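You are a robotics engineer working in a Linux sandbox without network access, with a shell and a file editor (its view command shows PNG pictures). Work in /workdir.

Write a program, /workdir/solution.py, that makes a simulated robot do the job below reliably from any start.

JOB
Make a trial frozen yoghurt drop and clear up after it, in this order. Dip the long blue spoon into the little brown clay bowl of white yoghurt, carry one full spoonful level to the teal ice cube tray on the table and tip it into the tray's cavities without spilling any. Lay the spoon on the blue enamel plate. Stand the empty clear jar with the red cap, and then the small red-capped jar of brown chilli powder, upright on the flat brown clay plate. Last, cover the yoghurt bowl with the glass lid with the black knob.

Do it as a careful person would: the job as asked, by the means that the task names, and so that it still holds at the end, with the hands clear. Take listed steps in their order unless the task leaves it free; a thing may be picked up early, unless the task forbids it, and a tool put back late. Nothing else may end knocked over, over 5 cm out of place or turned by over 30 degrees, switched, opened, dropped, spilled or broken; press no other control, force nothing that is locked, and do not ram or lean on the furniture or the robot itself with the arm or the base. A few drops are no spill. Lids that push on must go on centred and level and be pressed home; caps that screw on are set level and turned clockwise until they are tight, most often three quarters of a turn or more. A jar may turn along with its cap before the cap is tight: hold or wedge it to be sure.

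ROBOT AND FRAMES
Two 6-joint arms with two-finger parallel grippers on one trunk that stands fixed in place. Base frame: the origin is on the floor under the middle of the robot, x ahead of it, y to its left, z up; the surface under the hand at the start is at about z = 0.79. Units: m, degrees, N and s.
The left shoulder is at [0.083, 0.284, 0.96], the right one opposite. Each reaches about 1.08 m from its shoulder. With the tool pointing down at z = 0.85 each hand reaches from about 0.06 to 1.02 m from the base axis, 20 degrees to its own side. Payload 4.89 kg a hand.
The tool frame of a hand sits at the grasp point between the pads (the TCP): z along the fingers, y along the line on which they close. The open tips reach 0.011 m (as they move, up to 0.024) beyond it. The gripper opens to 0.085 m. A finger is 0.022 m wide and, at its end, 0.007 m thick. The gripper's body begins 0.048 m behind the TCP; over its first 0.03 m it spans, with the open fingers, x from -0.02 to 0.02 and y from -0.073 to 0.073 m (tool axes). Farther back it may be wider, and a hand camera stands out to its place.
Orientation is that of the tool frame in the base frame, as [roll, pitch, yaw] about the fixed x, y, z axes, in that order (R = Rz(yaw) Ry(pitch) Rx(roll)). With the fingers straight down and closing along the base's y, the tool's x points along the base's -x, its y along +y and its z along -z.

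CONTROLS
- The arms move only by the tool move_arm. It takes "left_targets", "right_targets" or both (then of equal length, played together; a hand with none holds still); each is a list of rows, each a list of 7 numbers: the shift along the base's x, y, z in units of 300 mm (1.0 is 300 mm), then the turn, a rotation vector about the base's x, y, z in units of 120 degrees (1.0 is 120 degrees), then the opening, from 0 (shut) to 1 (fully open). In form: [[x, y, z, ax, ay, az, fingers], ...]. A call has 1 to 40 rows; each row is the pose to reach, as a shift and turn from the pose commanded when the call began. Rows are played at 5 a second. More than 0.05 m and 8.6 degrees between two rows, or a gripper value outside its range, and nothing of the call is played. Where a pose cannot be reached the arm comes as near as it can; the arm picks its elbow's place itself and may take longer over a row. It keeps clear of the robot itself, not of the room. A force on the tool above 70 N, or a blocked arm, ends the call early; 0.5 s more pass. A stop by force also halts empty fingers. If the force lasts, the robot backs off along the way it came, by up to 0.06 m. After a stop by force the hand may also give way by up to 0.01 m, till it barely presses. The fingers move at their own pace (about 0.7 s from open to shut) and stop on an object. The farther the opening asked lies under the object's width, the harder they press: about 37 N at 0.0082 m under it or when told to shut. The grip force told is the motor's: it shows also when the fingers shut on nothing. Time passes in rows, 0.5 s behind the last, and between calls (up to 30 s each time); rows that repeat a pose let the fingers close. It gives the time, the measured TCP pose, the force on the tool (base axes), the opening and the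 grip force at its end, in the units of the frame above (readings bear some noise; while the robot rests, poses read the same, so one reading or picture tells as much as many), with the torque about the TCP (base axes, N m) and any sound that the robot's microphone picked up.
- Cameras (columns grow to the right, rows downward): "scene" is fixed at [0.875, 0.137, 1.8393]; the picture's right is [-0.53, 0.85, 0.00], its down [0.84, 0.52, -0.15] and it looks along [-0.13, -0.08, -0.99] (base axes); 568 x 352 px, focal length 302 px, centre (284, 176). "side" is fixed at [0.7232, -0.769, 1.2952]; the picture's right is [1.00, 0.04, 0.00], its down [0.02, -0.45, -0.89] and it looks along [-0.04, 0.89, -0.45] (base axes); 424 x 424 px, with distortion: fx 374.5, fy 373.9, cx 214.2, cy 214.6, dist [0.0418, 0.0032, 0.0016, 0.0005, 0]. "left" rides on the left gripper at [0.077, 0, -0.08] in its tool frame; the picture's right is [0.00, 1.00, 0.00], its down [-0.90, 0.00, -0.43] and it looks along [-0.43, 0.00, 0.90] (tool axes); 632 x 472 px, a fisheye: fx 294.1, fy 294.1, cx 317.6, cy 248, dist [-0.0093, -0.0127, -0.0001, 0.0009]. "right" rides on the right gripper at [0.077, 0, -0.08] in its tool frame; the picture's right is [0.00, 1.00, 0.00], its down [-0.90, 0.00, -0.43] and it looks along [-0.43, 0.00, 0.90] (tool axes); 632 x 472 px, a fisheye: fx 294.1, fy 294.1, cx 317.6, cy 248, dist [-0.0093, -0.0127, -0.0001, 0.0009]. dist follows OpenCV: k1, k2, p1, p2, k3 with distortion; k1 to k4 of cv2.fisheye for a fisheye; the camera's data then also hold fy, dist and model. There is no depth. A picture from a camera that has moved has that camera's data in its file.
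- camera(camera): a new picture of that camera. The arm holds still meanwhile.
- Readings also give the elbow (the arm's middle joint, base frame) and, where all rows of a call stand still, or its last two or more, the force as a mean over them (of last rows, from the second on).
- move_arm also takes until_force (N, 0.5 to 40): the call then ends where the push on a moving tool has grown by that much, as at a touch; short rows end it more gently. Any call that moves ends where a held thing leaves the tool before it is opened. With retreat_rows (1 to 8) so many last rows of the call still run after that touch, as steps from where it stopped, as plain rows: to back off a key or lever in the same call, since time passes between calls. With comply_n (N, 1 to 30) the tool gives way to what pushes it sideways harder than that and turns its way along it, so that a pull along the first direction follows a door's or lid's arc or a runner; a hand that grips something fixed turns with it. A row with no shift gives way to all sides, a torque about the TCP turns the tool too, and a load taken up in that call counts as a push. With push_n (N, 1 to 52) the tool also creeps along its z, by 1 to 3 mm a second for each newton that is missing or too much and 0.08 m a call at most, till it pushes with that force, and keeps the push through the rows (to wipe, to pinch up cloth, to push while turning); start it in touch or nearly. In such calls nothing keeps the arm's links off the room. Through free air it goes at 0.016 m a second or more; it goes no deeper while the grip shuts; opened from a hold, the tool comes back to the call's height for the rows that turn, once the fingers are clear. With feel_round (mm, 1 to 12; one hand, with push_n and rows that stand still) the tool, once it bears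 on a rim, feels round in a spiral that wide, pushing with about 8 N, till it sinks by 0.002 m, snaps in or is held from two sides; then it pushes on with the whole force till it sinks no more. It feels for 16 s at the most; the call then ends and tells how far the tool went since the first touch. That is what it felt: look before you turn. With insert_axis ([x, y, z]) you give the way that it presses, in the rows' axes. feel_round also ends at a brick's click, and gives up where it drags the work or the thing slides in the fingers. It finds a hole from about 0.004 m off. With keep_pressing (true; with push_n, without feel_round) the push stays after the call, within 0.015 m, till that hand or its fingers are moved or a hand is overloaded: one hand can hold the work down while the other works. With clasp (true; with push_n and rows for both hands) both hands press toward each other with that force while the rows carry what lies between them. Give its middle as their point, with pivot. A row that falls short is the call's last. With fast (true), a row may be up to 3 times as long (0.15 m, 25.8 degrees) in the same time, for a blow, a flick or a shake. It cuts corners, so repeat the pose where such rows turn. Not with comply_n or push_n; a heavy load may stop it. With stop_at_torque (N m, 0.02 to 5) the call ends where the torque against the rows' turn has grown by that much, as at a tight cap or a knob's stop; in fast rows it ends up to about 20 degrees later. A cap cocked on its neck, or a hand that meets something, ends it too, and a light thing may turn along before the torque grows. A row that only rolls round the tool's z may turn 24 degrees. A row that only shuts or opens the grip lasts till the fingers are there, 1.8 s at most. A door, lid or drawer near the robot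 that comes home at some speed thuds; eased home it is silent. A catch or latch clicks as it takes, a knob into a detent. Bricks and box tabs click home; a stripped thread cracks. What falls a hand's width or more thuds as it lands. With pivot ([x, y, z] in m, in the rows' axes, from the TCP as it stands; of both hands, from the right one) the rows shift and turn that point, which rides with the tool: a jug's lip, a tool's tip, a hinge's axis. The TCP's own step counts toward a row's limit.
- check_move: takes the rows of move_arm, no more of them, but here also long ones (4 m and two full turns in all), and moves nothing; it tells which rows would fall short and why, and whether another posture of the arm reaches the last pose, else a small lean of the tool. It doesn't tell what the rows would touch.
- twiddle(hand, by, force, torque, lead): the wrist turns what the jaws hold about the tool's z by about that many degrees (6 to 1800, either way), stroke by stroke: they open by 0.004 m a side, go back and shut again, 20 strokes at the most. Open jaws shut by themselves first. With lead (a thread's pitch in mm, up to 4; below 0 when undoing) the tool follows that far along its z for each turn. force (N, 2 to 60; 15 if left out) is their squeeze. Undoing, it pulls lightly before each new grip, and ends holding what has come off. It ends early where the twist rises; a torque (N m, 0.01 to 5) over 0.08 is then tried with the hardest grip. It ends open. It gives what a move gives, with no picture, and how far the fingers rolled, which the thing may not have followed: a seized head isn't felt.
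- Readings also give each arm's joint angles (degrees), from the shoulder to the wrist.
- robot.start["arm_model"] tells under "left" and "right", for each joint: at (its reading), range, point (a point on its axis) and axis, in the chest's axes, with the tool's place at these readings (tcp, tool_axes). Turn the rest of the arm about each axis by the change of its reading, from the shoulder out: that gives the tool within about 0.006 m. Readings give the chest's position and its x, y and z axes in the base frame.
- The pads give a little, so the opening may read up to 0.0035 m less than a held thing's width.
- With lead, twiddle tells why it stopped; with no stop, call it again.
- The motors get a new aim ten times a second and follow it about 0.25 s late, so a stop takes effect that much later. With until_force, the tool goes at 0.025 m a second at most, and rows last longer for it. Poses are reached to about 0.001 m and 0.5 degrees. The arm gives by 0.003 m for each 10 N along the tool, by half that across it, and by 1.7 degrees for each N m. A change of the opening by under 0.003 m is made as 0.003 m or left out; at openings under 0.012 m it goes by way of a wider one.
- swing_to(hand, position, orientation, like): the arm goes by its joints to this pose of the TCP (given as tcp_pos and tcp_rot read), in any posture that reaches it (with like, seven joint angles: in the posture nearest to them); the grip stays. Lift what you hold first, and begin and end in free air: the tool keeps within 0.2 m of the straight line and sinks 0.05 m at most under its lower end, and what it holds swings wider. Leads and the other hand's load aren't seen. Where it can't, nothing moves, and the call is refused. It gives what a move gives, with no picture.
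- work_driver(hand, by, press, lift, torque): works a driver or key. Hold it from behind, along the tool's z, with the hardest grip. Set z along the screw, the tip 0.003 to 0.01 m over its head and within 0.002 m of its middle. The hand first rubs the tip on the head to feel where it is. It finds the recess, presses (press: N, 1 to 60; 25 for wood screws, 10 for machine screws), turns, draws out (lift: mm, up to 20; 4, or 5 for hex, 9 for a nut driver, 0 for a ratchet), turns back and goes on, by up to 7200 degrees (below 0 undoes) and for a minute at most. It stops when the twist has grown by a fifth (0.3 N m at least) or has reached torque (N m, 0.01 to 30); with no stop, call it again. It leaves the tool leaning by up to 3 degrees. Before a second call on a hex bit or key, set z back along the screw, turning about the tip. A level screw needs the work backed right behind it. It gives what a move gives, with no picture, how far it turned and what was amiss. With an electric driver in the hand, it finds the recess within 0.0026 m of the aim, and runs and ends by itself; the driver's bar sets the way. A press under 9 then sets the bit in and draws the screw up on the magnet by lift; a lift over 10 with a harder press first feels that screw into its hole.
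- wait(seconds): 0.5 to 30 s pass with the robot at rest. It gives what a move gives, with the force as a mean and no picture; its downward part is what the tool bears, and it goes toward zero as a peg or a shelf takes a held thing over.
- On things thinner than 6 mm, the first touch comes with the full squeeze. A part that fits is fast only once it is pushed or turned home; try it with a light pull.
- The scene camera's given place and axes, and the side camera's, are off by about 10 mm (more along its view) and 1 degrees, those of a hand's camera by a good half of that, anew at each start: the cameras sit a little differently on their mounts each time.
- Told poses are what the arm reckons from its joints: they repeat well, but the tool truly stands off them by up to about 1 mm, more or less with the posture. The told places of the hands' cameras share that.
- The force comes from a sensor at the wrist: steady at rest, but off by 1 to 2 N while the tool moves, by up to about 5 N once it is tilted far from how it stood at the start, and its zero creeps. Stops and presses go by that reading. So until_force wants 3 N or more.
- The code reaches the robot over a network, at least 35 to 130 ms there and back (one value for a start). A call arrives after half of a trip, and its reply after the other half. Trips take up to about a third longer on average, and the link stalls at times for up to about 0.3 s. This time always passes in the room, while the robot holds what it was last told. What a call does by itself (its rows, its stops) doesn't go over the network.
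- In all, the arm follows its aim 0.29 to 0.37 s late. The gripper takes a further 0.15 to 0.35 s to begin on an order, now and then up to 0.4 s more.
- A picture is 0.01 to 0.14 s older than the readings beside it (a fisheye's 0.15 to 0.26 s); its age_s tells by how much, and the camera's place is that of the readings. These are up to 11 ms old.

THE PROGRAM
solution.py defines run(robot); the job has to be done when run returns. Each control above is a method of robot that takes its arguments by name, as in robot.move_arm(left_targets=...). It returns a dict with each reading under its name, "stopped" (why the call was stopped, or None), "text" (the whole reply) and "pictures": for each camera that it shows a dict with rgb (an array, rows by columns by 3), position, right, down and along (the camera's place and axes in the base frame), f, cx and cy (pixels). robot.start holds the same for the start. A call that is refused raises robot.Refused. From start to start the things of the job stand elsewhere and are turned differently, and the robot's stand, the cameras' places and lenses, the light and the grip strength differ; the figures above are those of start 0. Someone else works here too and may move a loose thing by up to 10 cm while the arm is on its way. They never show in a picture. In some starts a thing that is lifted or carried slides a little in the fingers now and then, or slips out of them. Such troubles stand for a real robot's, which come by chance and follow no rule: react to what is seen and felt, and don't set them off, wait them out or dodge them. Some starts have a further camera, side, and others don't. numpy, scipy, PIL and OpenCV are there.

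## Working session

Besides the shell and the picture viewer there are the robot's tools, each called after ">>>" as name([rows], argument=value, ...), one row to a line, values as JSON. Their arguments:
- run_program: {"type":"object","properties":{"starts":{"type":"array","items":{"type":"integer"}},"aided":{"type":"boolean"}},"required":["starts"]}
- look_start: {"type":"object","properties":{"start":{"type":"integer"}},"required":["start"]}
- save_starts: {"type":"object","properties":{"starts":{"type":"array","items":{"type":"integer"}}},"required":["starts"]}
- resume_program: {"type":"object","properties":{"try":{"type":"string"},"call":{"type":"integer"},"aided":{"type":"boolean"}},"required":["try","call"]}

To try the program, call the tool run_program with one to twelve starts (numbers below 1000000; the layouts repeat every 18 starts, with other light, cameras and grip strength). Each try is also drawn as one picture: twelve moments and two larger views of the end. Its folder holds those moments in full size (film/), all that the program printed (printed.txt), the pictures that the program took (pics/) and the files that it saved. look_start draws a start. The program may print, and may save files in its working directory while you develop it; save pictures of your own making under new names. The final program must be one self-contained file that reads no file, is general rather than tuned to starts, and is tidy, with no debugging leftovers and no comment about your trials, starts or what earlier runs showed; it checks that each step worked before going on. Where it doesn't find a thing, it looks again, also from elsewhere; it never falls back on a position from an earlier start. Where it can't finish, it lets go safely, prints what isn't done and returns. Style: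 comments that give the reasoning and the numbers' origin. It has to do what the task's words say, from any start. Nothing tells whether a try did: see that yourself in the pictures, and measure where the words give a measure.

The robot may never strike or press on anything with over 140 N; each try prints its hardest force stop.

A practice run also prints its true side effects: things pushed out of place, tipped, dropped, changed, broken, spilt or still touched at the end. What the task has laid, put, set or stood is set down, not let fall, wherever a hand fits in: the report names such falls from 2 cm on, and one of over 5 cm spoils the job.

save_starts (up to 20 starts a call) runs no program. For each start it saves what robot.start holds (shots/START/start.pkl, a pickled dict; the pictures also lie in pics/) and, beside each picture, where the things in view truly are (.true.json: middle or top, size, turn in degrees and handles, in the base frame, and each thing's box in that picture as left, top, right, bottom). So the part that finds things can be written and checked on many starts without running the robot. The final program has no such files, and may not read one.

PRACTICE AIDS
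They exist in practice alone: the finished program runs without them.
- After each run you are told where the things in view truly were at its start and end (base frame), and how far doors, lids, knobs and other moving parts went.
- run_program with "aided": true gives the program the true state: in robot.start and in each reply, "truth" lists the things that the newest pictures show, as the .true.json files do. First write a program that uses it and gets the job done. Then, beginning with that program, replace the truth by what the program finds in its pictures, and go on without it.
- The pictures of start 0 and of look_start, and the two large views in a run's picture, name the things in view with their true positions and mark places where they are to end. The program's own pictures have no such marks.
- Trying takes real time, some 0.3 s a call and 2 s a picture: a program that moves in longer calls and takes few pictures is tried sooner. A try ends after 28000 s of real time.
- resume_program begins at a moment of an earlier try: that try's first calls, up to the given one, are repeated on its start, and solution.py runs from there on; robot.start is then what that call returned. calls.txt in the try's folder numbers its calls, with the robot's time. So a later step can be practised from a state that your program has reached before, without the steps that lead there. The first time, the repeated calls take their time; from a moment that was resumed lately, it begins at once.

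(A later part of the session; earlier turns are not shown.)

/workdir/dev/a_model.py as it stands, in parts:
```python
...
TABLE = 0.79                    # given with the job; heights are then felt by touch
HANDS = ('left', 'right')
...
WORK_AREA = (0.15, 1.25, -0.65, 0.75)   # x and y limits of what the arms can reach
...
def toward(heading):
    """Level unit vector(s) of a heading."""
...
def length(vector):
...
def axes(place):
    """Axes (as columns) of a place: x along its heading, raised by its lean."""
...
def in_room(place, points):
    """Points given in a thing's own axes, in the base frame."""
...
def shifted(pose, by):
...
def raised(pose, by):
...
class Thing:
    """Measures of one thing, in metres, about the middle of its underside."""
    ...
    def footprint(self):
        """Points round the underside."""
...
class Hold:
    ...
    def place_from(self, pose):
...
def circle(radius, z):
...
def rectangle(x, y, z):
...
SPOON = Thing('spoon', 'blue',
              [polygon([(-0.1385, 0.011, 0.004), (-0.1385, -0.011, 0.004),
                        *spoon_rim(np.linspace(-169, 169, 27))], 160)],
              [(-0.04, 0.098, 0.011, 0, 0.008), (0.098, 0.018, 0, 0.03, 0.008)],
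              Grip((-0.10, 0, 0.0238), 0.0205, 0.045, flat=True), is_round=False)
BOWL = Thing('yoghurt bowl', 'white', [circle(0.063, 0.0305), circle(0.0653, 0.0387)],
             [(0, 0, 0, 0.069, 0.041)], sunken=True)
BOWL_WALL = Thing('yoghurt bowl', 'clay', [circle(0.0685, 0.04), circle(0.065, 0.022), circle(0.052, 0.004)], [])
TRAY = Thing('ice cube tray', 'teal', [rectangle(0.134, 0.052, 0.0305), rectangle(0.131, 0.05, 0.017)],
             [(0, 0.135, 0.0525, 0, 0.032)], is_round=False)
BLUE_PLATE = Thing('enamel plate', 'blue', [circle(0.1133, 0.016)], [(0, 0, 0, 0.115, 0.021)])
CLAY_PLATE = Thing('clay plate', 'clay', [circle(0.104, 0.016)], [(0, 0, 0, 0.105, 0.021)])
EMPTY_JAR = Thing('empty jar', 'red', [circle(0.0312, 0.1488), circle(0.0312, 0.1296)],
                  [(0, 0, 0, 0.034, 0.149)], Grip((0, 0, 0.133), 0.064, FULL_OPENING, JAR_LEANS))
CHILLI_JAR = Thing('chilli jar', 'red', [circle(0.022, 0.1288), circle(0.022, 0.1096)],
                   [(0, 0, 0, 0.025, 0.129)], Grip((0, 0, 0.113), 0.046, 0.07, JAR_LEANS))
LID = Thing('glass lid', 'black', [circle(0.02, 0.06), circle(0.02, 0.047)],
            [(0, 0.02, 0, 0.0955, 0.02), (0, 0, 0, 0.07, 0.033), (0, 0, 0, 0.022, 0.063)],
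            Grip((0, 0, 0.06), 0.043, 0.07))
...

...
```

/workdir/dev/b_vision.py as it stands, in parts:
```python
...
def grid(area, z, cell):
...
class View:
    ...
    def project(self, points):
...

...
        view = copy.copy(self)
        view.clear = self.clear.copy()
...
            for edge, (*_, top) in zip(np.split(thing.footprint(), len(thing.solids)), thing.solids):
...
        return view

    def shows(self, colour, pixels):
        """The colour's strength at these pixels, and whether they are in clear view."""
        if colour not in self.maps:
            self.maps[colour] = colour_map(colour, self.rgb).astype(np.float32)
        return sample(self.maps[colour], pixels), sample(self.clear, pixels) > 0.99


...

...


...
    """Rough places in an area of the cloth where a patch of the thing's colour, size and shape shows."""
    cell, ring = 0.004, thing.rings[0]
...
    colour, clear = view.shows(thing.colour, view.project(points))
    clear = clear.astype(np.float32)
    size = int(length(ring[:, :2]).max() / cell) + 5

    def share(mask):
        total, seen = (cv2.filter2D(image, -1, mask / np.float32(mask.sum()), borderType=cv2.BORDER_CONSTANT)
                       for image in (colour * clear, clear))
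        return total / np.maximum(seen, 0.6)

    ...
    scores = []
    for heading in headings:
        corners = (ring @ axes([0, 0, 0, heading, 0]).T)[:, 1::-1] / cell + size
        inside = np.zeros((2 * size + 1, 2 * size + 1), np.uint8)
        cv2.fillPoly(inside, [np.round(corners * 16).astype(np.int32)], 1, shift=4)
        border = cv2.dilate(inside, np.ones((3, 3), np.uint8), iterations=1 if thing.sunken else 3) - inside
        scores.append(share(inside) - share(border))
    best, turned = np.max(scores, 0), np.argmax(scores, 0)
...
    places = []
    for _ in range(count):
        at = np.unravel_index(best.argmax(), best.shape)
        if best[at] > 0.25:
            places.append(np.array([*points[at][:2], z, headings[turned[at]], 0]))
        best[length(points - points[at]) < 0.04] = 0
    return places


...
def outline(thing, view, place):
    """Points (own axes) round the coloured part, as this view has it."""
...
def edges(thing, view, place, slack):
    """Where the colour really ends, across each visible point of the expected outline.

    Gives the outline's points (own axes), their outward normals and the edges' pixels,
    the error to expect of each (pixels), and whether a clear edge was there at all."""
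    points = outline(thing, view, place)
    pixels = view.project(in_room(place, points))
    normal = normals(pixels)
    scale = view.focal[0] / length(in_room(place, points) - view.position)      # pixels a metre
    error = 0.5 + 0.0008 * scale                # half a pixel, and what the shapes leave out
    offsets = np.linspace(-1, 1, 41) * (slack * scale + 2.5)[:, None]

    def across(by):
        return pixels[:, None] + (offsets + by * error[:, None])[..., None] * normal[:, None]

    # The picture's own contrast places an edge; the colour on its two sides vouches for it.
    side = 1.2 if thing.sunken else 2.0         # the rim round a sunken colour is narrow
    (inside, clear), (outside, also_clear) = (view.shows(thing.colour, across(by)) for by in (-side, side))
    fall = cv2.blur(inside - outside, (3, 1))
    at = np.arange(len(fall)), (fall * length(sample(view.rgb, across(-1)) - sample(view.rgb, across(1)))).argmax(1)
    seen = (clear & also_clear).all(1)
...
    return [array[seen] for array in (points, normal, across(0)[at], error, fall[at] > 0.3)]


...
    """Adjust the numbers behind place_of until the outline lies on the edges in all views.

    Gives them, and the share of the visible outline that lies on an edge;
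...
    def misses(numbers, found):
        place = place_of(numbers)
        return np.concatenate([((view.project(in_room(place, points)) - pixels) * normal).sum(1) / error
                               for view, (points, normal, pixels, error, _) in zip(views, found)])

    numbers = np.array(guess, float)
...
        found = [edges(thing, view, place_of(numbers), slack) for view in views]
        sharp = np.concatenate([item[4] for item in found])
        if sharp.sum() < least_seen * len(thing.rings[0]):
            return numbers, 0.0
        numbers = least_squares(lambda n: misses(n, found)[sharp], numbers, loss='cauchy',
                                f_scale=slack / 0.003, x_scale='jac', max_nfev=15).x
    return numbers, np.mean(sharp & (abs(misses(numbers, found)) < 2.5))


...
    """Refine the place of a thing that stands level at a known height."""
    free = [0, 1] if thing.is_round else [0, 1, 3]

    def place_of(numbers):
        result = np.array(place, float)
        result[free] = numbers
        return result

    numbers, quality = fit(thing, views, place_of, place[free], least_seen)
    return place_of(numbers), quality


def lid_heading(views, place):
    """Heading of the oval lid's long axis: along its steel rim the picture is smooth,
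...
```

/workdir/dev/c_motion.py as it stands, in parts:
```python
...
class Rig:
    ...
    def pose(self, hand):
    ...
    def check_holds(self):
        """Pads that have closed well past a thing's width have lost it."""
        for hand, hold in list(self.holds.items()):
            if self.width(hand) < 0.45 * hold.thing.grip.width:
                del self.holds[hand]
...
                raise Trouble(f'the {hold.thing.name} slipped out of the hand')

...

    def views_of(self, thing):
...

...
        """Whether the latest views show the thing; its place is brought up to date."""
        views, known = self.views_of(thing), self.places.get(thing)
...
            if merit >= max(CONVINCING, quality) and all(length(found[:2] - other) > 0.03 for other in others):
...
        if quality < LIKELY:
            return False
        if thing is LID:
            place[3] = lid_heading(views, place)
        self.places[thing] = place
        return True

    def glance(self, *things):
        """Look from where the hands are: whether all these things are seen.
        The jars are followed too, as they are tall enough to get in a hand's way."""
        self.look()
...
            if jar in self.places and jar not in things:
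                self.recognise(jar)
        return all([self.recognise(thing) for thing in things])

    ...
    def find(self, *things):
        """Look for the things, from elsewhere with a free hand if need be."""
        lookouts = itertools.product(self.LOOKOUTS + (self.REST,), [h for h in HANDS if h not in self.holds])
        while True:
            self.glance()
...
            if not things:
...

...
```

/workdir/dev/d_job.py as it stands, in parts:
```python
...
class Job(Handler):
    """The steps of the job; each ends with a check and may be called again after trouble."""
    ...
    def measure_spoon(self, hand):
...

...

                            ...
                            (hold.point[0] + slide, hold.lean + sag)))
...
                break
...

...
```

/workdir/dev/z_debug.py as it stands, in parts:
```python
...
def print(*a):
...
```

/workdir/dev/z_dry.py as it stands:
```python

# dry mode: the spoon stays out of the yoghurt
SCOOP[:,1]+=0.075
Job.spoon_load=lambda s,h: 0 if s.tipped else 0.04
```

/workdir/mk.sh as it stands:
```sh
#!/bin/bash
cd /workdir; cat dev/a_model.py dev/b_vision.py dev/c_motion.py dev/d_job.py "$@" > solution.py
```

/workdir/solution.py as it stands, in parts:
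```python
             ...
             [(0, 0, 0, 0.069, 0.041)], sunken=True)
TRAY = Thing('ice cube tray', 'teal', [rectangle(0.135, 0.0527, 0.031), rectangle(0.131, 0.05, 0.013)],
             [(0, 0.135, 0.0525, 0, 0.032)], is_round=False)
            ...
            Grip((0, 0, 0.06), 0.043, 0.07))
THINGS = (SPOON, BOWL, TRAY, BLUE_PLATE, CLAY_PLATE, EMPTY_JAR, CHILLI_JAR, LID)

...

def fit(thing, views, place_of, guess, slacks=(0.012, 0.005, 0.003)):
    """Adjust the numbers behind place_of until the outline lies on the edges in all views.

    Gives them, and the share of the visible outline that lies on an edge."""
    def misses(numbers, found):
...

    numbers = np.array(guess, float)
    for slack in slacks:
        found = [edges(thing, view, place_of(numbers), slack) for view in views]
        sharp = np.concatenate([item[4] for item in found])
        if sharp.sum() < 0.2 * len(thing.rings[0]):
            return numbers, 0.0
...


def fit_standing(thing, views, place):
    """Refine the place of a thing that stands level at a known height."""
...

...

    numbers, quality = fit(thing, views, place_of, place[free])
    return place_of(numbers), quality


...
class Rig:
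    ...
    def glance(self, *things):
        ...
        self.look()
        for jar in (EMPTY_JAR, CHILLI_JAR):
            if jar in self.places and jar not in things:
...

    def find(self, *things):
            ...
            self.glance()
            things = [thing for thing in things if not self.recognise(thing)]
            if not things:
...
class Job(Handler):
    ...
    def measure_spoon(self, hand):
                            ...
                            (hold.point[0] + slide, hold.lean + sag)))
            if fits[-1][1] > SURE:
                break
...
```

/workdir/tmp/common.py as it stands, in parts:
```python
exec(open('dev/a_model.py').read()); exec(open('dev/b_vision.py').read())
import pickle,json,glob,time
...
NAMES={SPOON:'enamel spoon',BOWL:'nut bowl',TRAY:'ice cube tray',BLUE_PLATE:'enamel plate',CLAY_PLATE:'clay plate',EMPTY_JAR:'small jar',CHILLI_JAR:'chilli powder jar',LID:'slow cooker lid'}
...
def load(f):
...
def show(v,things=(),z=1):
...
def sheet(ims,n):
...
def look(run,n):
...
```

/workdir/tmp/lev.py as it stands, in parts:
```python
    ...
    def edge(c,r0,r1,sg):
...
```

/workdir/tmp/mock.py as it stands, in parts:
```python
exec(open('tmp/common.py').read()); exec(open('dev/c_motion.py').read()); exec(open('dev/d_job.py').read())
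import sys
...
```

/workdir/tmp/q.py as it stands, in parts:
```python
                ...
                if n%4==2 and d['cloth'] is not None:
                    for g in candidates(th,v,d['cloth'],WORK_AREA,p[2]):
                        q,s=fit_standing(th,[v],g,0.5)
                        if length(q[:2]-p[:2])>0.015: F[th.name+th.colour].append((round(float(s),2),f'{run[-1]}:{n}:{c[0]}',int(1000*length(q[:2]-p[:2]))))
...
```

View /workdir/tmp/m.png

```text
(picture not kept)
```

```bash
cd /workdir; python - <<'E'
s=open('dev/a_model.py').read()
s=s.replace("[rectangle(0.135, 0.0527, 0.031), rectangle(0.131, 0.05, 0.013)]","[rectangle(0.134, 0.052, 0.0305), rectangle(0.131, 0.05, 0.017)]")
open('dev/a_model.py','w').write(s)

s=open('dev/b_vision.py').read()
a=s.index("# Shares of a thing's visible outline"); b=s.index("    colour, clear = view.shows(thing.colour, view.project(points))")
s=s[:a]+'''# Shares of a thing's visible outline that lie on edges of its colour. A LIKELY thing counts as
# still there. To count as moved it must be CONVINCING, as the lace's roundels get up to 0.7.
SURE, CONVINCING, LIKELY = 0.88, 0.75, 0.5


def candidates(thing, view, area, z, count=3):
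    """Rough places in an area where a patch of the thing's colour, size and shape shows."""
    cell, ring = 0.004, thing.rings[0]
    points = grid(area, z + ring[:, 2].mean(), cell)
'''+s[b:]
a=s.index("    best *= cv2.fillConvexPoly"); b=s.index("    places = []\n")
s=s[:a]+'''    corners = ((cloth - area[::2]) / cell)[:, ::-1].astype(np.int32)
    best *= cv2.fillConvexPoly(np.zeros(best.shape, np.uint8), corners, 1)
'''+s[b:]
s=s.replace("def candidates(thing, view, area, z, count=3):","def candidates(thing, view, cloth, area, z, count=3):").replace("Rough places in an area where","Rough places in an area of the cloth where")
s=s.replace("    seen = (clear & also_clear).all(1)\n","    seen = (clear & also_clear).all(1)\n    if view.fisheye:                            # from over half a metre it sees the table too flat\n        seen &= scale > view.focal[0] / 0.55\n")
s=s.replace('''def fit(thing, views, place_of, guess, slacks=(0.012, 0.005, 0.003)):''','''def fit(thing, views, place_of, guess, least_seen=0.2):''')
s=s.replace("    for slack in slacks:","    for slack in (0.012, 0.005, 0.003):")
s=s.replace("if sharp.sum() < 0.2 * len","if sharp.sum() < least_seen * len")
s=s.replace('''that lies on an edge."""''','''that lies on an edge;
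    that is 0 where all edges found add up to less than `least_seen` of one outline."""''')
s=s.replace("def fit_standing(thing, views, place):","def fit_standing(thing, views, place, least_seen=0.2):").replace("fit(thing, views, place_of, place[free])","fit(thing, views, place_of, place[free], least_seen)")
open('dev/b_vision.py','w').write(s)

s=open('dev/c_motion.py').read()
a=s.index("    def views_of("); b=s.index("    def glance(")
s=s[:a]+'''    def views_of(self, thing):
        """The latest views, less what the hands hold and what else may spoil the thing's outline."""
        blanked = {hold.thing: hold.place_from(self.pose(hand)) for hand, hold in self.holds.items()}
        for other, place in self.places.items():
            if (other in JARS and thing not in JARS) or (other, thing) == (BLUE_PLATE, SPOON):
                blanked[other] = place
        blanked.pop(thing, None)
        return [view.without(blanked) for view in self.views.values()]

    def recognise(self, thing, anywhere=False):
        """Whether the latest views show the thing; its place is brought up to date."""
        views, known = self.views_of(thing), self.places.get(thing)
        area, z, place, quality, needed = WORK_AREA, TABLE, None, 0, CONVINCING
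        if known is not None:
            z, (place, quality) = known[2], fit_standing(thing, views, known)
            if thing is BOWL and quality < CONVINCING:          # under the lid, only its wall shows
                place, quality = max((place, quality), fit_standing(BOWL_WALL, views, known), key=lambda f: f[1])
            if not anywhere:                                    # people shift things by up to 0.1 m
                reach = 0.14 + length(thing.rings[0][:, :2]).max()
                area = (known[:2, None] + (-reach, reach)).ravel()
        others = [where[:2] for other, where in self.places.items() if other is not thing and other.colour == thing.colour]
        guesses = (guess for view in views for guess in candidates(thing, view, self.cloth, area, z))
        while quality < SURE and (guess := next(guesses, None)) is not None:
            found, merit = fit_standing(thing, views, guess, least_seen=0.5)
            if merit >= max(needed, quality) and all(length(found[:2] - other) > 0.03 for other in others):
                place, quality = found, merit
        if quality < LIKELY:
            return False
        if thing is LID:
            place[3] = lid_heading(views, place)
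        self.places[thing] = place
        return True

'''+s[b:]
s=s.replace("area, z, place, quality, needed = WORK_AREA, TABLE, None, 0, CONVINCING","area, z, place, quality = WORK_AREA, TABLE, None, 0").replace("max(needed, quality)","max(CONVINCING, quality)")
s=s.replace("            things = [thing for thing in things if not self.recognise(thing)]","            things = [thing for thing in things if not (self.recognise(thing) or self.recognise(thing, True))]")
s=s.replace('''                del self.holds[hand]
''','''                del self.holds[hand]
                x, y, _, heading, _ = hold.place_from(self.pose(hand))
                self.places[hold.thing] = np.array([x, y, TABLE, heading, 0])       # where to look first
''')
open('dev/c_motion.py','w').write(s)

s=open('dev/b_vision.py').read()
a=s.index("    def without("); b=s.index("    def shows(")
s=s[:a]+'''    def without(self, places):
        """This view with things blanked out; places are given by thing."""
        view = copy.copy(self)
        view.clear = self.clear.copy()
        for thing, place in places.items():
            for edge, (*_, top) in zip(np.split(thing.footprint(), len(thing.solids)), thing.solids):
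                corners = in_room(place, np.vstack([edge, raised(edge, top)]))
                corners = corners[(corners - self.position) @ self.axes[:, 2] > 0]
                if len(corners):
                    cv2.fillConvexPoly(view.clear, cv2.convexHull(self.project(corners).astype(np.int32)), 0)
        return view

'''+s[b:]
open('dev/b_vision.py','w').write(s)
s=open('dev/a_model.py').read()
s=s.replace("THINGS = (SPOON, BOWL, TRAY, BLUE_PLATE, CLAY_PLATE, EMPTY_JAR, CHILLI_JAR, LID)","JARS = (EMPTY_JAR, CHILLI_JAR)\nTHINGS = (*JARS, BLUE_PLATE, CLAY_PLATE, SPOON, BOWL, TRAY, LID)")
open('dev/a_model.py','w').write(s)
s=open('dev/c_motion.py').read().replace("for jar in (EMPTY_JAR, CHILLI_JAR):","for jar in JARS:"); open('dev/c_motion.py','w').write(s)
s=open('dev/d_job.py').read().replace("            if fits[-1][1] > SURE:","            if fits[-1][1] > CONVINCING:"); open('dev/d_job.py','w').write(s)
s=open('tmp/q.py').read().replace("candidates(th,v,p[2],d['cloth'])","candidates(th,v,d['cloth'],WORK_AREA,p[2])").replace("fit_standing(th,[v],g)","fit_standing(th,[v],g,0.5)"); open('tmp/q.py','w').write(s)
E
cat > tmp/r.py <<'E'
# replay recognise on saved looks, with the known place true or displaced (as after a shift)
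exec(open('tmp/common.py').read()); exec(open('dev/c_motion.py').read()); exec(open('dev/d_job.py').read())
import sys,collections,types
def rig(d):
    j=Job(types.SimpleNamespace(start={})); j.views=d['views']; j.holds=d['H']; j.places=dict(d['P']); j.cloth=d['cloth']; j.pose=lambda h:d['arms'][h][0]; j.width=lambda h:d['arms'][h][1]; return j
if __name__=='__main__' and len(sys.argv)>2 and sys.argv[0].endswith('r.py'):
  g=np.random.default_rng(0); C=collections.defaultdict(collections.Counter)
  for run in sorted(sum([glob.glob(f'runs/{a}*') for a in sys.argv[1].split(',')],[])):
    for n in eval(sys.argv[2]):
        try: d=look(run[5:]+'/',n)
        except IndexError: break
        for th in THINGS:
            t=d['truth'][NAMES[th]]; p=np.array([*t['centre'][:2],t['foot_top_z'][0],t['yaw'],0])
            if th in [o.thing for o in d['H'].values()] or t['tilt']>4: continue
            for moved in (0,1):
                j=rig(d); j.places[th]=shifted(p,moved*g.uniform(0.02,0.1)*toward(g.uniform(0,360))); ok=j.recognise(th); e=length(j.places[th][:2]-p[:2])
                k='unseen' if not ok else 'ok' if e<0.007 else 'WRONG'; C[th.name][k+str(moved)]+=1
                if k=='WRONG': print(run[5:],n,th.name,moved,round(e,3),end=' | ')
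  print()
  for k,c in C.items(): print(k,dict(sorted(c.items())))
E
sed -i "s#glob.glob(f'runs/{run}\*/v{n:03d}.pkl')\[0\]#(glob.glob(f'runs/{run}/v{n:03d}.pkl') or glob.glob(f'runs/{run}*/v{n:03d}.pkl'))[0]#" tmp/common.py
time (python tmp/r.py 022_start0 "range(7,36)" > tmp/a.txt & python tmp/r.py 022_start1 "range(7,36)"; wait; cat tmp/a.txt)
```

```text
empty jar {'ok0': 28, 'ok1': 27, 'unseen1': 1}
chilli jar {'ok0': 28, 'ok1': 28}
enamel plate {'ok0': 29, 'ok1': 29}
clay plate {'ok0': 29, 'ok1': 29}
spoon {'ok0': 13, 'ok1': 3, 'unseen0': 8, 'unseen1': 18}
yoghurt bowl {'ok0': 24, 'ok1': 20, 'unseen0': 5, 'unseen1': 9}
ice cube tray {'ok0': 29, 'ok1': 24, 'unseen1': 5}
glass lid {'ok0': 25, 'ok1': 24, 'unseen0': 3, 'unseen1': 4}
022_start0 34 chilli jar 0 0.008 | 022_start0 34 chilli jar 1 0.008 | 
empty jar {'ok0': 28, 'ok1': 28}
chilli jar {'WRONG0': 1, 'WRONG1': 1, 'ok0': 27, 'ok1': 26, 'unseen1': 1}
enamel plate {'ok0': 29, 'ok1': 29}
clay plate {'ok0': 29, 'ok1': 28, 'unseen1': 1}
spoon {'ok0': 16, 'ok1': 3, 'unseen0': 5, 'unseen1': 18}
yoghurt bowl {'ok0': 27, 'ok1': 27, 'unseen0': 2, 'unseen1': 2}
ice cube tray {'ok0': 26, 'ok1': 17, 'unseen0': 3, 'unseen1': 12}
glass lid {'ok0': 24, 'ok1': 24, 'unseen0': 4, 'unseen1': 4}
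real	2m7.437s
user	3m52.698s
sys	0m0.475s
```

```bash
cd /workdir; ./mk.sh dev/z_debug.py dev/z_dry.py; python tmp/mock.py "[0]" "[0]"; cd /tmp && python -c "
import runpy; runpy.run_path('/workdir/solution.py')"
```

```text
0 0  The job is done.
    sim 221 cpu 1 9
```

>>> run_program(starts=[2,3,4,5,6,7], aided=true)

```text
start 2: the program ran to its end; ended at 274 s after 211 calls; force stops 0; side effects: none; picture: runs/023_start2/film.png
truly, at the start (base frame, m): enamel spoon middle [0.677, -0.1, 0.793], turned 172.0 degrees; nut bowl middle [0.685, 0.1, 0.811], turned 51.0 degrees; ice cube tray middle [0.72, 0.32, 0.806], turned 0.0 degrees; enamel plate middle [0.97, -0.04, 0.801], turned -90.0 degrees; small jar middle [0.88, -0.24, 0.854], turned -90.0 degrees; clay plate middle [0.97, 0.2, 0.801], turned -90.0 degrees; chilli powder jar middle [0.97, 0.39, 0.844], turned -90.0 degrees; slow cooker lid middle [0.452, 0.192, 0.821], turned 2.0 degrees; small jar cap middle [0.88, -0.24, 0.929], turned -90.0 degrees; chilli powder jar cap middle [0.97, 0.39, 0.909], turned -90.0 degrees
truly, at the end (base frame, m): enamel spoon middle [0.938, -0.025, 0.815], turned -25.0 degrees; nut bowl middle [0.685, 0.101, 0.811], turned 51.0 degrees; ice cube tray middle [0.72, 0.32, 0.806], turned 0.0 degrees; enamel plate middle [0.97, -0.04, 0.801], turned -90.0 degrees; small jar middle [0.998, 0.197, 0.858], turned -60.0 degrees; clay plate middle [0.97, 0.2, 0.801], turned -90.0 degrees; chilli powder jar middle [0.932, 0.198, 0.848], turned -100.0 degrees; slow cooker lid middle [0.686, 0.1, 0.863], turned -17.0 degrees
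The job is done.
tilts {'enamel spoon': 1}

start 3: the program ran to its end; ended at 245 s after 201 calls; force stops 0; side effects: none; picture: runs/023_start3/film.png
truly, at the start (base frame, m): enamel spoon middle [0.585, -0.095, 0.793], turned 5.0 degrees; nut bowl middle [0.68, 0.122, 0.811], turned -23.0 degrees; ice cube tray middle [0.67, 0.32, 0.806], turned 0.0 degrees; enamel plate middle [0.92, -0.04, 0.801], turned -90.0 degrees; small jar middle [0.83, -0.24, 0.854], turned -90.0 degrees; clay plate middle [0.92, 0.2, 0.801], turned -90.0 degrees; chilli powder jar middle [0.92, 0.39, 0.844], turned -90.0 degrees; slow cooker lid middle [0.468, 0.061, 0.821], turned -91.0 degrees; small jar cap middle [0.83, -0.24, 0.929], turned -90.0 degrees; chilli powder jar cap middle [0.92, 0.39, 0.909], turned -90.0 degrees
truly, at the end (base frame, m): enamel spoon middle [0.882, -0.032, 0.814], turned -16.0 degrees; nut bowl middle [0.68, 0.122, 0.811], turned -23.0 degrees; ice cube tray middle [0.67, 0.32, 0.806], turned 0.0 degrees; enamel plate middle [0.92, -0.04, 0.801], turned -90.0 degrees; small jar middle [0.95, 0.192, 0.858], turned -60.0 degrees; clay plate middle [0.92, 0.2, 0.801], turned -90.0 degrees; chilli powder jar middle [0.885, 0.207, 0.848], turned -100.0 degrees; slow cooker lid middle [0.678, 0.122, 0.863], turned -76.0 degrees
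The job is done.
tilts {'enamel spoon': 3}

start 4: the program ran to its end; ended at 258 s after 202 calls; force stops 0; side effects: none; picture: runs/023_start4/film.png
truly, at the start (base frame, m): enamel spoon middle [0.635, -0.041, 0.793], turned -174.0 degrees; nut bowl middle [0.67, 0.165, 0.811], turned -31.0 degrees; ice cube tray middle [0.67, 0.37, 0.806], turned 0.0 degrees; enamel plate middle [1.013, 0.011, 0.801], turned -89.0 degrees; small jar middle [0.83, -0.19, 0.854], turned -90.0 degrees; clay plate middle [0.92, 0.25, 0.801], turned -90.0 degrees; chilli powder jar middle [0.92, 0.44, 0.844], turned -90.0 degrees; slow cooker lid middle [0.368, 0.265, 0.821], turned -63.0 degrees; small jar cap middle [0.83, -0.19, 0.929], turned -90.0 degrees
truly, at the end (base frame, m): enamel spoon middle [0.978, 0.027, 0.814], turned -25.0 degrees; nut bowl middle [0.67, 0.165, 0.811], turned -31.0 degrees; ice cube tray middle [0.67, 0.37, 0.806], turned 0.0 degrees; enamel plate middle [1.015, 0.011, 0.801], turned -90.0 degrees; small jar middle [0.951, 0.243, 0.858], turned -60.0 degrees; clay plate middle [0.92, 0.25, 0.801], turned -90.0 degrees; chilli powder jar middle [0.885, 0.261, 0.848], turned -100.0 degrees; slow cooker lid middle [0.669, 0.166, 0.863], turned -89.0 degrees
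The job is done.
tilts {'enamel spoon': 1}

start 5: the program ran to its end; ended at 248 s after 208 calls; force stops 0; side effects: none; picture: runs/023_start5/film.png
truly, at the start (base frame, m): enamel spoon middle [0.67, -0.139, 0.793], turned -90.0 degrees; nut bowl middle [0.576, 0.11, 0.811], turned 46.0 degrees; ice cube tray middle [0.67, 0.32, 0.806], turned 0.0 degrees; enamel plate middle [0.92, -0.04, 0.801], turned -90.0 degrees; small jar middle [0.83, -0.24, 0.854], turned -90.0 degrees; clay plate middle [0.92, 0.2, 0.801], turned -90.0 degrees; chilli powder jar middle [0.92, 0.39, 0.844], turned -90.0 degrees; slow cooker lid middle [0.463, -0.146, 0.821], turned 9.0 degrees; small jar cap middle [0.83, -0.24, 0.929], turned -90.0 degrees; chilli powder jar cap middle [0.92, 0.39, 0.909], turned -90.0 degrees
truly, at the end (base frame, m): enamel spoon middle [0.885, -0.019, 0.814], turned -30.0 degrees; nut bowl middle [0.576, 0.11, 0.811], turned 46.0 degrees; ice cube tray middle [0.67, 0.32, 0.806], turned 0.0 degrees; enamel plate middle [0.92, -0.04, 0.801], turned -90.0 degrees; small jar middle [0.948, 0.194, 0.858], turned -60.0 degrees; clay plate middle [0.92, 0.2, 0.801], turned -90.0 degrees; chilli powder jar middle [0.881, 0.211, 0.848], turned -100.0 degrees; slow cooker lid middle [0.574, 0.1, 0.863], turned 24.0 degrees
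The job is done.
tilts {'enamel spoon': 3}

start 6: the program ran to its end; ended at 256 s after 212 calls; force stops 0; side effects: none; picture: runs/023_start6/film.png
truly, at the start (base frame, m): enamel spoon middle [0.67, -0.139, 0.793], turned -90.0 degrees; nut bowl middle [0.657, 0.129, 0.811], turned -81.0 degrees; ice cube tray middle [0.67, 0.32, 0.806], turned 0.0 degrees; enamel plate middle [0.92, -0.04, 0.801], turned -90.0 degrees; small jar middle [0.83, -0.24, 0.854], turned -90.0 degrees; clay plate middle [0.92, 0.2, 0.801], turned -90.0 degrees; chilli powder jar middle [0.92, 0.39, 0.844], turned -90.0 degrees; slow cooker lid middle [0.343, 0.0, 0.821], turned -124.0 degrees; chilli powder jar cap middle [0.92, 0.39, 0.909], turned -90.0 degrees; small jar cap middle [0.83, -0.24, 0.929], turned -90.0 degrees
truly, at the end (base frame, m): enamel spoon middle [0.887, -0.022, 0.814], turned -30.0 degrees; nut bowl middle [0.657, 0.129, 0.811], turned -81.0 degrees; ice cube tray middle [0.67, 0.32, 0.806], turned 0.0 degrees; enamel plate middle [0.921, -0.04, 0.801], turned -91.0 degrees; small jar middle [0.949, 0.194, 0.858], turned -60.0 degrees; clay plate middle [0.92, 0.2, 0.801], turned -90.0 degrees; chilli powder jar middle [0.884, 0.212, 0.848], turned -105.0 degrees; slow cooker lid middle [0.657, 0.132, 0.863], turned -104.0 degrees
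The job is done.
tilts {'enamel spoon': 3}

start 7: the program ran to its end; ended at 256 s after 202 calls; force stops 0; side effects: none; picture: runs/023_start7/film.png
truly, at the start (base frame, m): enamel spoon middle [0.531, -0.266, 0.793], turned -92.0 degrees; nut bowl middle [0.691, 0.075, 0.811], turned -50.0 degrees; ice cube tray middle [0.67, 0.32, 0.806], turned 0.0 degrees; enamel plate middle [0.92, -0.04, 0.801], turned -90.0 degrees; small jar middle [0.83, -0.24, 0.854], turned -90.0 degrees; clay plate middle [0.92, 0.2, 0.801], turned -90.0 degrees; chilli powder jar middle [0.92, 0.39, 0.844], turned -90.0 degrees; slow cooker lid middle [0.41, 0.081, 0.821], turned 127.0 degrees; chilli powder jar cap middle [0.92, 0.39, 0.909], turned -90.0 degrees; small jar cap middle [0.83, -0.24, 0.929], turned -90.0 degrees
truly, at the end (base frame, m): enamel spoon middle [0.884, -0.044, 0.815], turned 5.0 degrees; nut bowl middle [0.691, 0.075, 0.811], turned -50.0 degrees; ice cube tray middle [0.67, 0.32, 0.806], turned 0.0 degrees; enamel plate middle [0.92, -0.04, 0.801], turned -90.0 degrees; small jar middle [0.948, 0.195, 0.858], turned -60.0 degrees; clay plate middle [0.92, 0.2, 0.801], turned -90.0 degrees; chilli powder jar middle [0.882, 0.214, 0.848], turned -100.0 degrees; slow cooker lid middle [0.691, 0.076, 0.863], turned 112.0 degrees
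The job is done.
tilts {'enamel spoon': 1}
```

```bash
cd /workdir; python tmp/h.py 023; cat > tmp/l.sh <<'E'
#!/bin/bash
# l.sh run from-pattern [lines]
awk "/$2/{p=1} p" runs/$1/log.txt | sed 's/np.float64//; s/  */ /g; s/ 0\. 0\. \]/]/; s/stopped in row.*changed.*/STOP/; s/yaw [-0-9.]* //' | cut -c1-190 | head -${3:-40}
E
chmod +x tmp/l.sh; tmp/l.sh 023_start5 "pick glass" 52
```

```text
023_start2 10:spoon[0, 0, 1]t0 23:empty[-2, 0, 0]t1 29:chill[1, 0, -1]t0 37:glass[1, 0, 0]t0
023_start3 10:spoon[0, 0, -1]t1 23:empty[0, -1, 0]t1 29:chill[0, -1, 1]t0 35:glass[2, 0, 0]t0
023_start4 10:spoon[1, 0, -2]t0 11:spoon[1, -1, -5]t3 12:spoon[-2, -1, -6]t31 14:spoon[1, -1, -12]t3 17:spoon[1, 0, -19]t4 23:empty[0, -1, 1]t0 29:chill[0, -1, 0]t0 35:glass[-1, 0, -5]t0
023_start5 10:spoon[2, 0, -2]t0 23:empty[-2, 0, 0]t0 29:chill[-1, 0, 1]t1 35:glass[-2, 0, 0]t0
023_start6 10:spoon[0, -1, 0]t0 15:spoon[1, 0, -2]t1 17:spoon[0, 0, -7]t2 23:empty[1, 0, 0]t0 29:chill[0, 0, -1]t0 37:glass[1, 0, 0]t0
023_start7 10:spoon[0, 0, -2]t0 11:spoon[0, 0, -16]t8 12:spoon[-8, 0, -15]t31 13:spoon[1, 0, -16]t1 15:spoon[5, 0, -17]t0 23:empty[-2, 0, -1]t0 29:chill[0, 1, -1]t0 35:glass[0, 0, 0]t1
pick glass lid
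 look 32
 see glass lid True [ 0.4644 -0.1442 0.79 25. 0. ] [1.0] err [1.4 1.8] tilt 0 z [0.79, 0.853]
 t 202.0 left 18 [0.4201, 0.5805, 1.0796] [-179.8, 0.3, 140.2] F [-0.5, -0.4, 0.0] T [0.05, -0.09, -0.01] w 0.0704 0.1 
 t 205.7 right 15 [0.4634, -0.1442, 0.9201] [-179.8, 0.0, -144.9] F [0.0, -0.4, 0.6] T [0.07, -0.01, 0.02] w 0.07 0.1 
 look 33
 see empty jar True [ 0.9471 0.1938 0.7941 29.73 0. ] [0.93] err [-0.9 -0.2] tilt 0 z [0.794, 0.923]
 see glass lid True [ 0.4631 -0.1452 0.79 25. 0. ] [0.99] err [0.1 0.8] tilt 0 z [0.79, 0.853]
close_on right
 t 208.1 right 1 [0.4638, -0.1448, 0.9054] [179.8, -0.2, -144.9] F [0.3, 0.4, 0.7] T [-0.06, 0.02, 0.02] w 0.0704 0.0 
 t 211.2 right 12 [0.4635, -0.1454, 0.8501] [179.8, -0.2, -144.9] F [0.5, -0.8, 1.0] T [0.12, 0.05, 0.01] w 0.07 0.1 
 look 34
 see glass lid True [ 0.4627 -0.1448 0.79 30. 0. ] [0.99] err [-0.3 1.2] tilt 0 z [0.79, 0.853]
 t 215.0 right 2 [0.4631, -0.1454, 0.85] [-179.9, 0.0, -144.9] F [1.3, -0.8, 1.1] T [0.03, 0.13, -0.01] w 0.0436 19.4 
 t 216.5 right 4 [0.4628, -0.1457, 0.8898] [180.0, 0.0, -144.9] F [0.2, 0.2, -4.3] T [-0.02, 0.01, -0.02] w 0.0436 19.6 
put right yoghurt bowl
 t 220.0 right 14 [0.5764, 0.1092, 0.9195] [179.7, 0.1, -130.3] F [0.5, -0.4, -3.2] T [0.07, 0.06, 0.0] w 0.0436 19.7 
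watch right
 t 224.6 left 15 [0.5759, 0.2532, 0.892] [179.7, 38.2, 89.8] F [-1.1, 0.8, 1.0] T [-0.01, -0.14, 0.16] w 0.0852 0.1 
 look 35
 see yoghurt bowl True [0.5745 0.1009 0.79] [0.47, 0.83, 0.16, 0.26, 0.14, 0.0, 0.45, 0.0, 0.22, 0.0, 0.3] err [-1.5 -9.1] tilt 0 z [0.79, 0.831]
 t 227.6 right 2 [0.5745, 0.1009, 0.9203] [-179.7, 0.0, -129.8] F [0.5, -0.2, -3.5] T [0.03, 0.09, 0.01] w 0.0436 19.7 
watch right
 t 229.1 left 3 [0.5483, 0.2499, 0.8764] [179.8, 43.9, 99.8] F [-1.1, 1.4, 2.0] T [0.03, -0.08, 0.13] w 0.0852 0.0 
 look 36
 see yoghurt bowl True [0.577 0.1041 0.79] [0.38, 0.86, 0.23, 0.25, 0.31, 0.3, 0.0, 0.0, 0.31, 0.0, 0.16] err [ 1. -5.9] tilt 0 z [0.79, 0.831]
 t 231.8 right 1 [0.5743, 0.1011, 0.9048] [179.6, 0.2, -129.8] F [-0.1, -0.8, -3.5] T [0.12, -0.03, 0.0] w 0.0436 20.0 
 t 233.6 right 5 [0.5749, 0.1013, 0.8916] [-179.8, -0.1, -129.7] F [0.1, -1.5, 1.4] T [0.21, 0.47, 0.09] w 0.0436 20.0 STOP
let_go right
 t 235.5 right 2 [0.575, 0.1013, 0.8917] [-179.8, -0.1, -129.8] F [0.9, -0.5, 1.3] T [0.09, 0.11, 0.0] w 0.07 0.1 
 t 237.2 right 5 [0.5749, 0.1011, 0.9617] [-179.8, -0.1, -129.8] F [1.0, -0.1, 0.4] T [0.02, 0.13, -0.01] w 0.07 0.2 
 look 37
 see glass lid True [ 0.5745 0.1014 0.8316 45. 0. ] [0.84, 0.16, 0.0, 0.83, 0.84, 0.26, 0.38] err [0.5 1.4] tilt 0 z [0.831, 0.894]
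 t 243.4 left 15 [0.4203, 0.5792, 1.0792] [-180.0, 0.1, 140.0] F [-0.4, -0.3, 0.6] T [0.03, -0.08, 0.02] w 0.0852 0.0 
 t 248.3 right 21 [0.4194, -0.5796, 1.08] [179.8, 0.2, -139.8] F [0.3, -0.3, 0.6] T [0.05, 0.03, -0.01] w 0.07 0.1 
The job is done.
{'name': 'enamel spoon', 'centre': [0.885, -0.019, 0.814], 'size': [0.277, 0.051, 0.007], 'yaw': -30.0, 'tilt': 3, 'foot_top_z': [0.806, 0.822]}
{'name': 'nut bowl', 'centre': [0.576, 0.11, 0.811], 'size': [0.136, 0.138, 0.041], 'yaw': 46.0, 'tilt': 0, 'foot_top_z': [0.79, 0.831]}
{'name': 'ice cube tray', 'centre': [0.67, 0.32, 0.806], 'size': [0.27, 0.105, 0.032], 'yaw': 0.0, 'tilt': 0, 'foot_top_z': [0.79, 0.822]}
{'name': 'enamel plate', 'centre': [0.92, -0.04, 0.801], 'size': [0.23, 0.23, 0.021], 'yaw': -90.0, 'tilt': 0, 'foot_top_z': [0.79, 0.811]}
{'name': 'small jar', 'centre': [0.948, 0.194, 0.858], 'size': [0.068, 0.068, 0.129], 'yaw': -60.0, 'tilt': 0, 'foot_top_z': [0.794, 0.923]}
{'name': 'clay plate', 'centre': [0.92, 0.2, 0.801], 'size': [0.21, 0.21, 0.021], 'yaw': -90.0, 'tilt': 0, 'foot_top_z': [0.79, 0.811]}
{'name': 'chilli powder jar', 'centre': [0.881, 0.211, 0.848], 'size': [0.05, 0.05, 0.109], 'yaw': -100.0, 'tilt': 0, 'foot_top_z': [0.794, 0.903]}
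{'name': 'slow cooker lid', 'centre': [0.574, 0.1, 0.863], 'size': [0.23, 0.191, 0.063], 'yaw': 24.0, 'tilt': 0, 'foot_top_z': [0.831, 0.894], 'handles': [[0.574, 0.1, 0.886]]}
```

```bash
cd /workdir; cat > tmp/s.py <<'E'
# summary of events in runs: true moves of unheld things, misses and large errors
import pickle,glob,sys,re,numpy as np
N={'spoon':'enamel spoon','empty jar':'small jar','chilli jar':'chilli powder jar','glass lid':'slow cooker lid'}
for run in sorted(glob.glob(f'runs/{sys.argv[1]}*')):
    out=[]; last={}; ph=set()
    for f in sorted(glob.glob(run+'/v*.pkl')):
        d=pickle.load(open(f,'rb')); held={N[o[0]] for o in d['holds'].values()}
        for k,t in d['truth'].items():
            c=np.array(t['centre'])
            if k in last and k not in held|ph and 'cap' not in k and abs(c-last[k]).max()>0.003: out.append(f"MOVED@{int(f[-7:-4])} {k} {(1000*(c-last[k])).round().astype(int).tolist()} t{t['tilt']}")
            last[k]=c
        ph=held
    n=0
    for l in open(run+'/log.txt'):
        if l.startswith(' look'): n=int(l.split()[1])
        m=re.match(r'\s+see (.*?) (True|False)',l)
        if m:
            e=re.search(r'err \[(.*?)\]',l); e=np.hypot(*map(float,e[1].split())) if e else 0
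            if m[2]=='False' or e>4.5: out.append(f"{n}:{m[1]} {'unseen' if m[2]=='False' else round(e)}")
        if l.startswith('   load'): out.append(f'{n}:load {float(l.split()[1]):.3f}')
        if l.startswith(('Trouble','Not','NOTE')): out.append(f'{n}:'+l.strip())
    print(run[5:],'; '.join(out))
E
python tmp/s.py 023; cat > tmp/t5.py <<'E'
exec(open('tmp/r.py').read())
V=[]
for r in glob.glob('runs/023*'):
    for f in sorted(glob.glob(r+'/v*.pkl'))[33:]:
        d=look(r[5:]+'/',int(f[-7:-4]))
        if d['truth']['slow cooker lid']['foot_top_z'][0]>0.82:
            h=max(HANDS,key=lambda h:d['arms'][h][0][4]); j=rig(d); V.append(([v for v in j.views_of(BOWL) if v.camera==h][0],np.array([*d['truth']['nut bowl']['centre'][:2],TABLE,0,0])))
def mk(x): return Thing('w','clay',[circle(x[0],x[1]),circle(x[2],0.025),circle(x[3],0.012),circle(x[4],x[5])],[])
x=np.array([0.0685,0.04,0.066,0.06,0.052,0.003])
for it in range(4):
    E=[edges(mk(x),v,p,0.005) for v,p in V]
    def res(y):
        o=[]
        for (v,p),e in zip(V,E):
            P=v.project(in_room(p,np.array(mk(y).rings).reshape(-1,3))); o.append((((P@e[1].T).max(0)-(e[2]*e[1]).sum(1))/e[3])[e[4]])
        return np.concatenate(o+[(y-x)/0.002])
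    x=least_squares(res,x,loss='cauchy',x_scale=0.001).x; print(x)
ims=[]
for v,p in V:
    q,s=fit_standing(mk(x),[v],p); print((1000*(q-p)[:2]).round(1),round(s,2),end=' '); u=v.project(raised(p,0.02)[:3]).astype(int); im=show(v); e=edges(mk(x),v,p,0.004)
    for w in v.project(in_room(p,e[0])): im[int(round(w[1])),int(round(w[0]))]=(0,255,255)
    ims.append(cv2.resize(im[u[1]-90:u[1]+110,u[0]-140:u[0]+140],None,fx=1.4,fy=1.4))
sheet(ims[:8],4)
E
python tmp/t5.py
```

```text
023_start2 MOVED@33 slow cooker lid [-40, -66, 0] t0; 10:yoghurt bowl 5; 17:enamel plate 5; 18:spoon unseen; 37:yoghurt bowl 6
023_start3 18:spoon unseen; 35:yoghurt bowl 8
023_start4 18:spoon unseen; 35:yoghurt bowl 6
023_start5 18:spoon unseen; 29:empty jar unseen; 35:yoghurt bowl 9; 36:yoghurt bowl 6
023_start6 MOVED@33 slow cooker lid [55, -16, 0] t0; 18:spoon unseen; 29:empty jar unseen; 33:chilli jar 9; 34:chilli jar 9; 35:chilli jar 9; 36:chilli jar 9; 37:chilli jar 9; 37:yoghurt bowl 8; 38:chilli jar 9
023_start7 35:yoghurt bowl 7
[ 0.0688  0.0405  0.0637  0.0532  0.0329 -0.0018]
[ 0.069   0.0404  0.0634  0.0544  0.0362 -0.0006]
[ 0.0693  0.0402  0.0643  0.0536  0.0362 -0.0006]
[ 0.069   0.0403  0.0637  0.0542  0.037  -0.0003]
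[-0.5  1.3] 0.98 [-0.5  1.7] 0.38 [-1.2  0.6] 0.95 [-1.2 -0.1] 0.35 [-3.  -0.2] 0.58 [-3.3  0.3] 0.32 [-1.1  0. ] 0.64 [-0.9  0.2] 0.33 [ 0.1 -0.2] 0.87 [-0.2 -0.7] 0.94 [-0.2 -1. ] 0.35 [-1.6  1.6] 0.81 [-1.8  1.5] 0.35 
```

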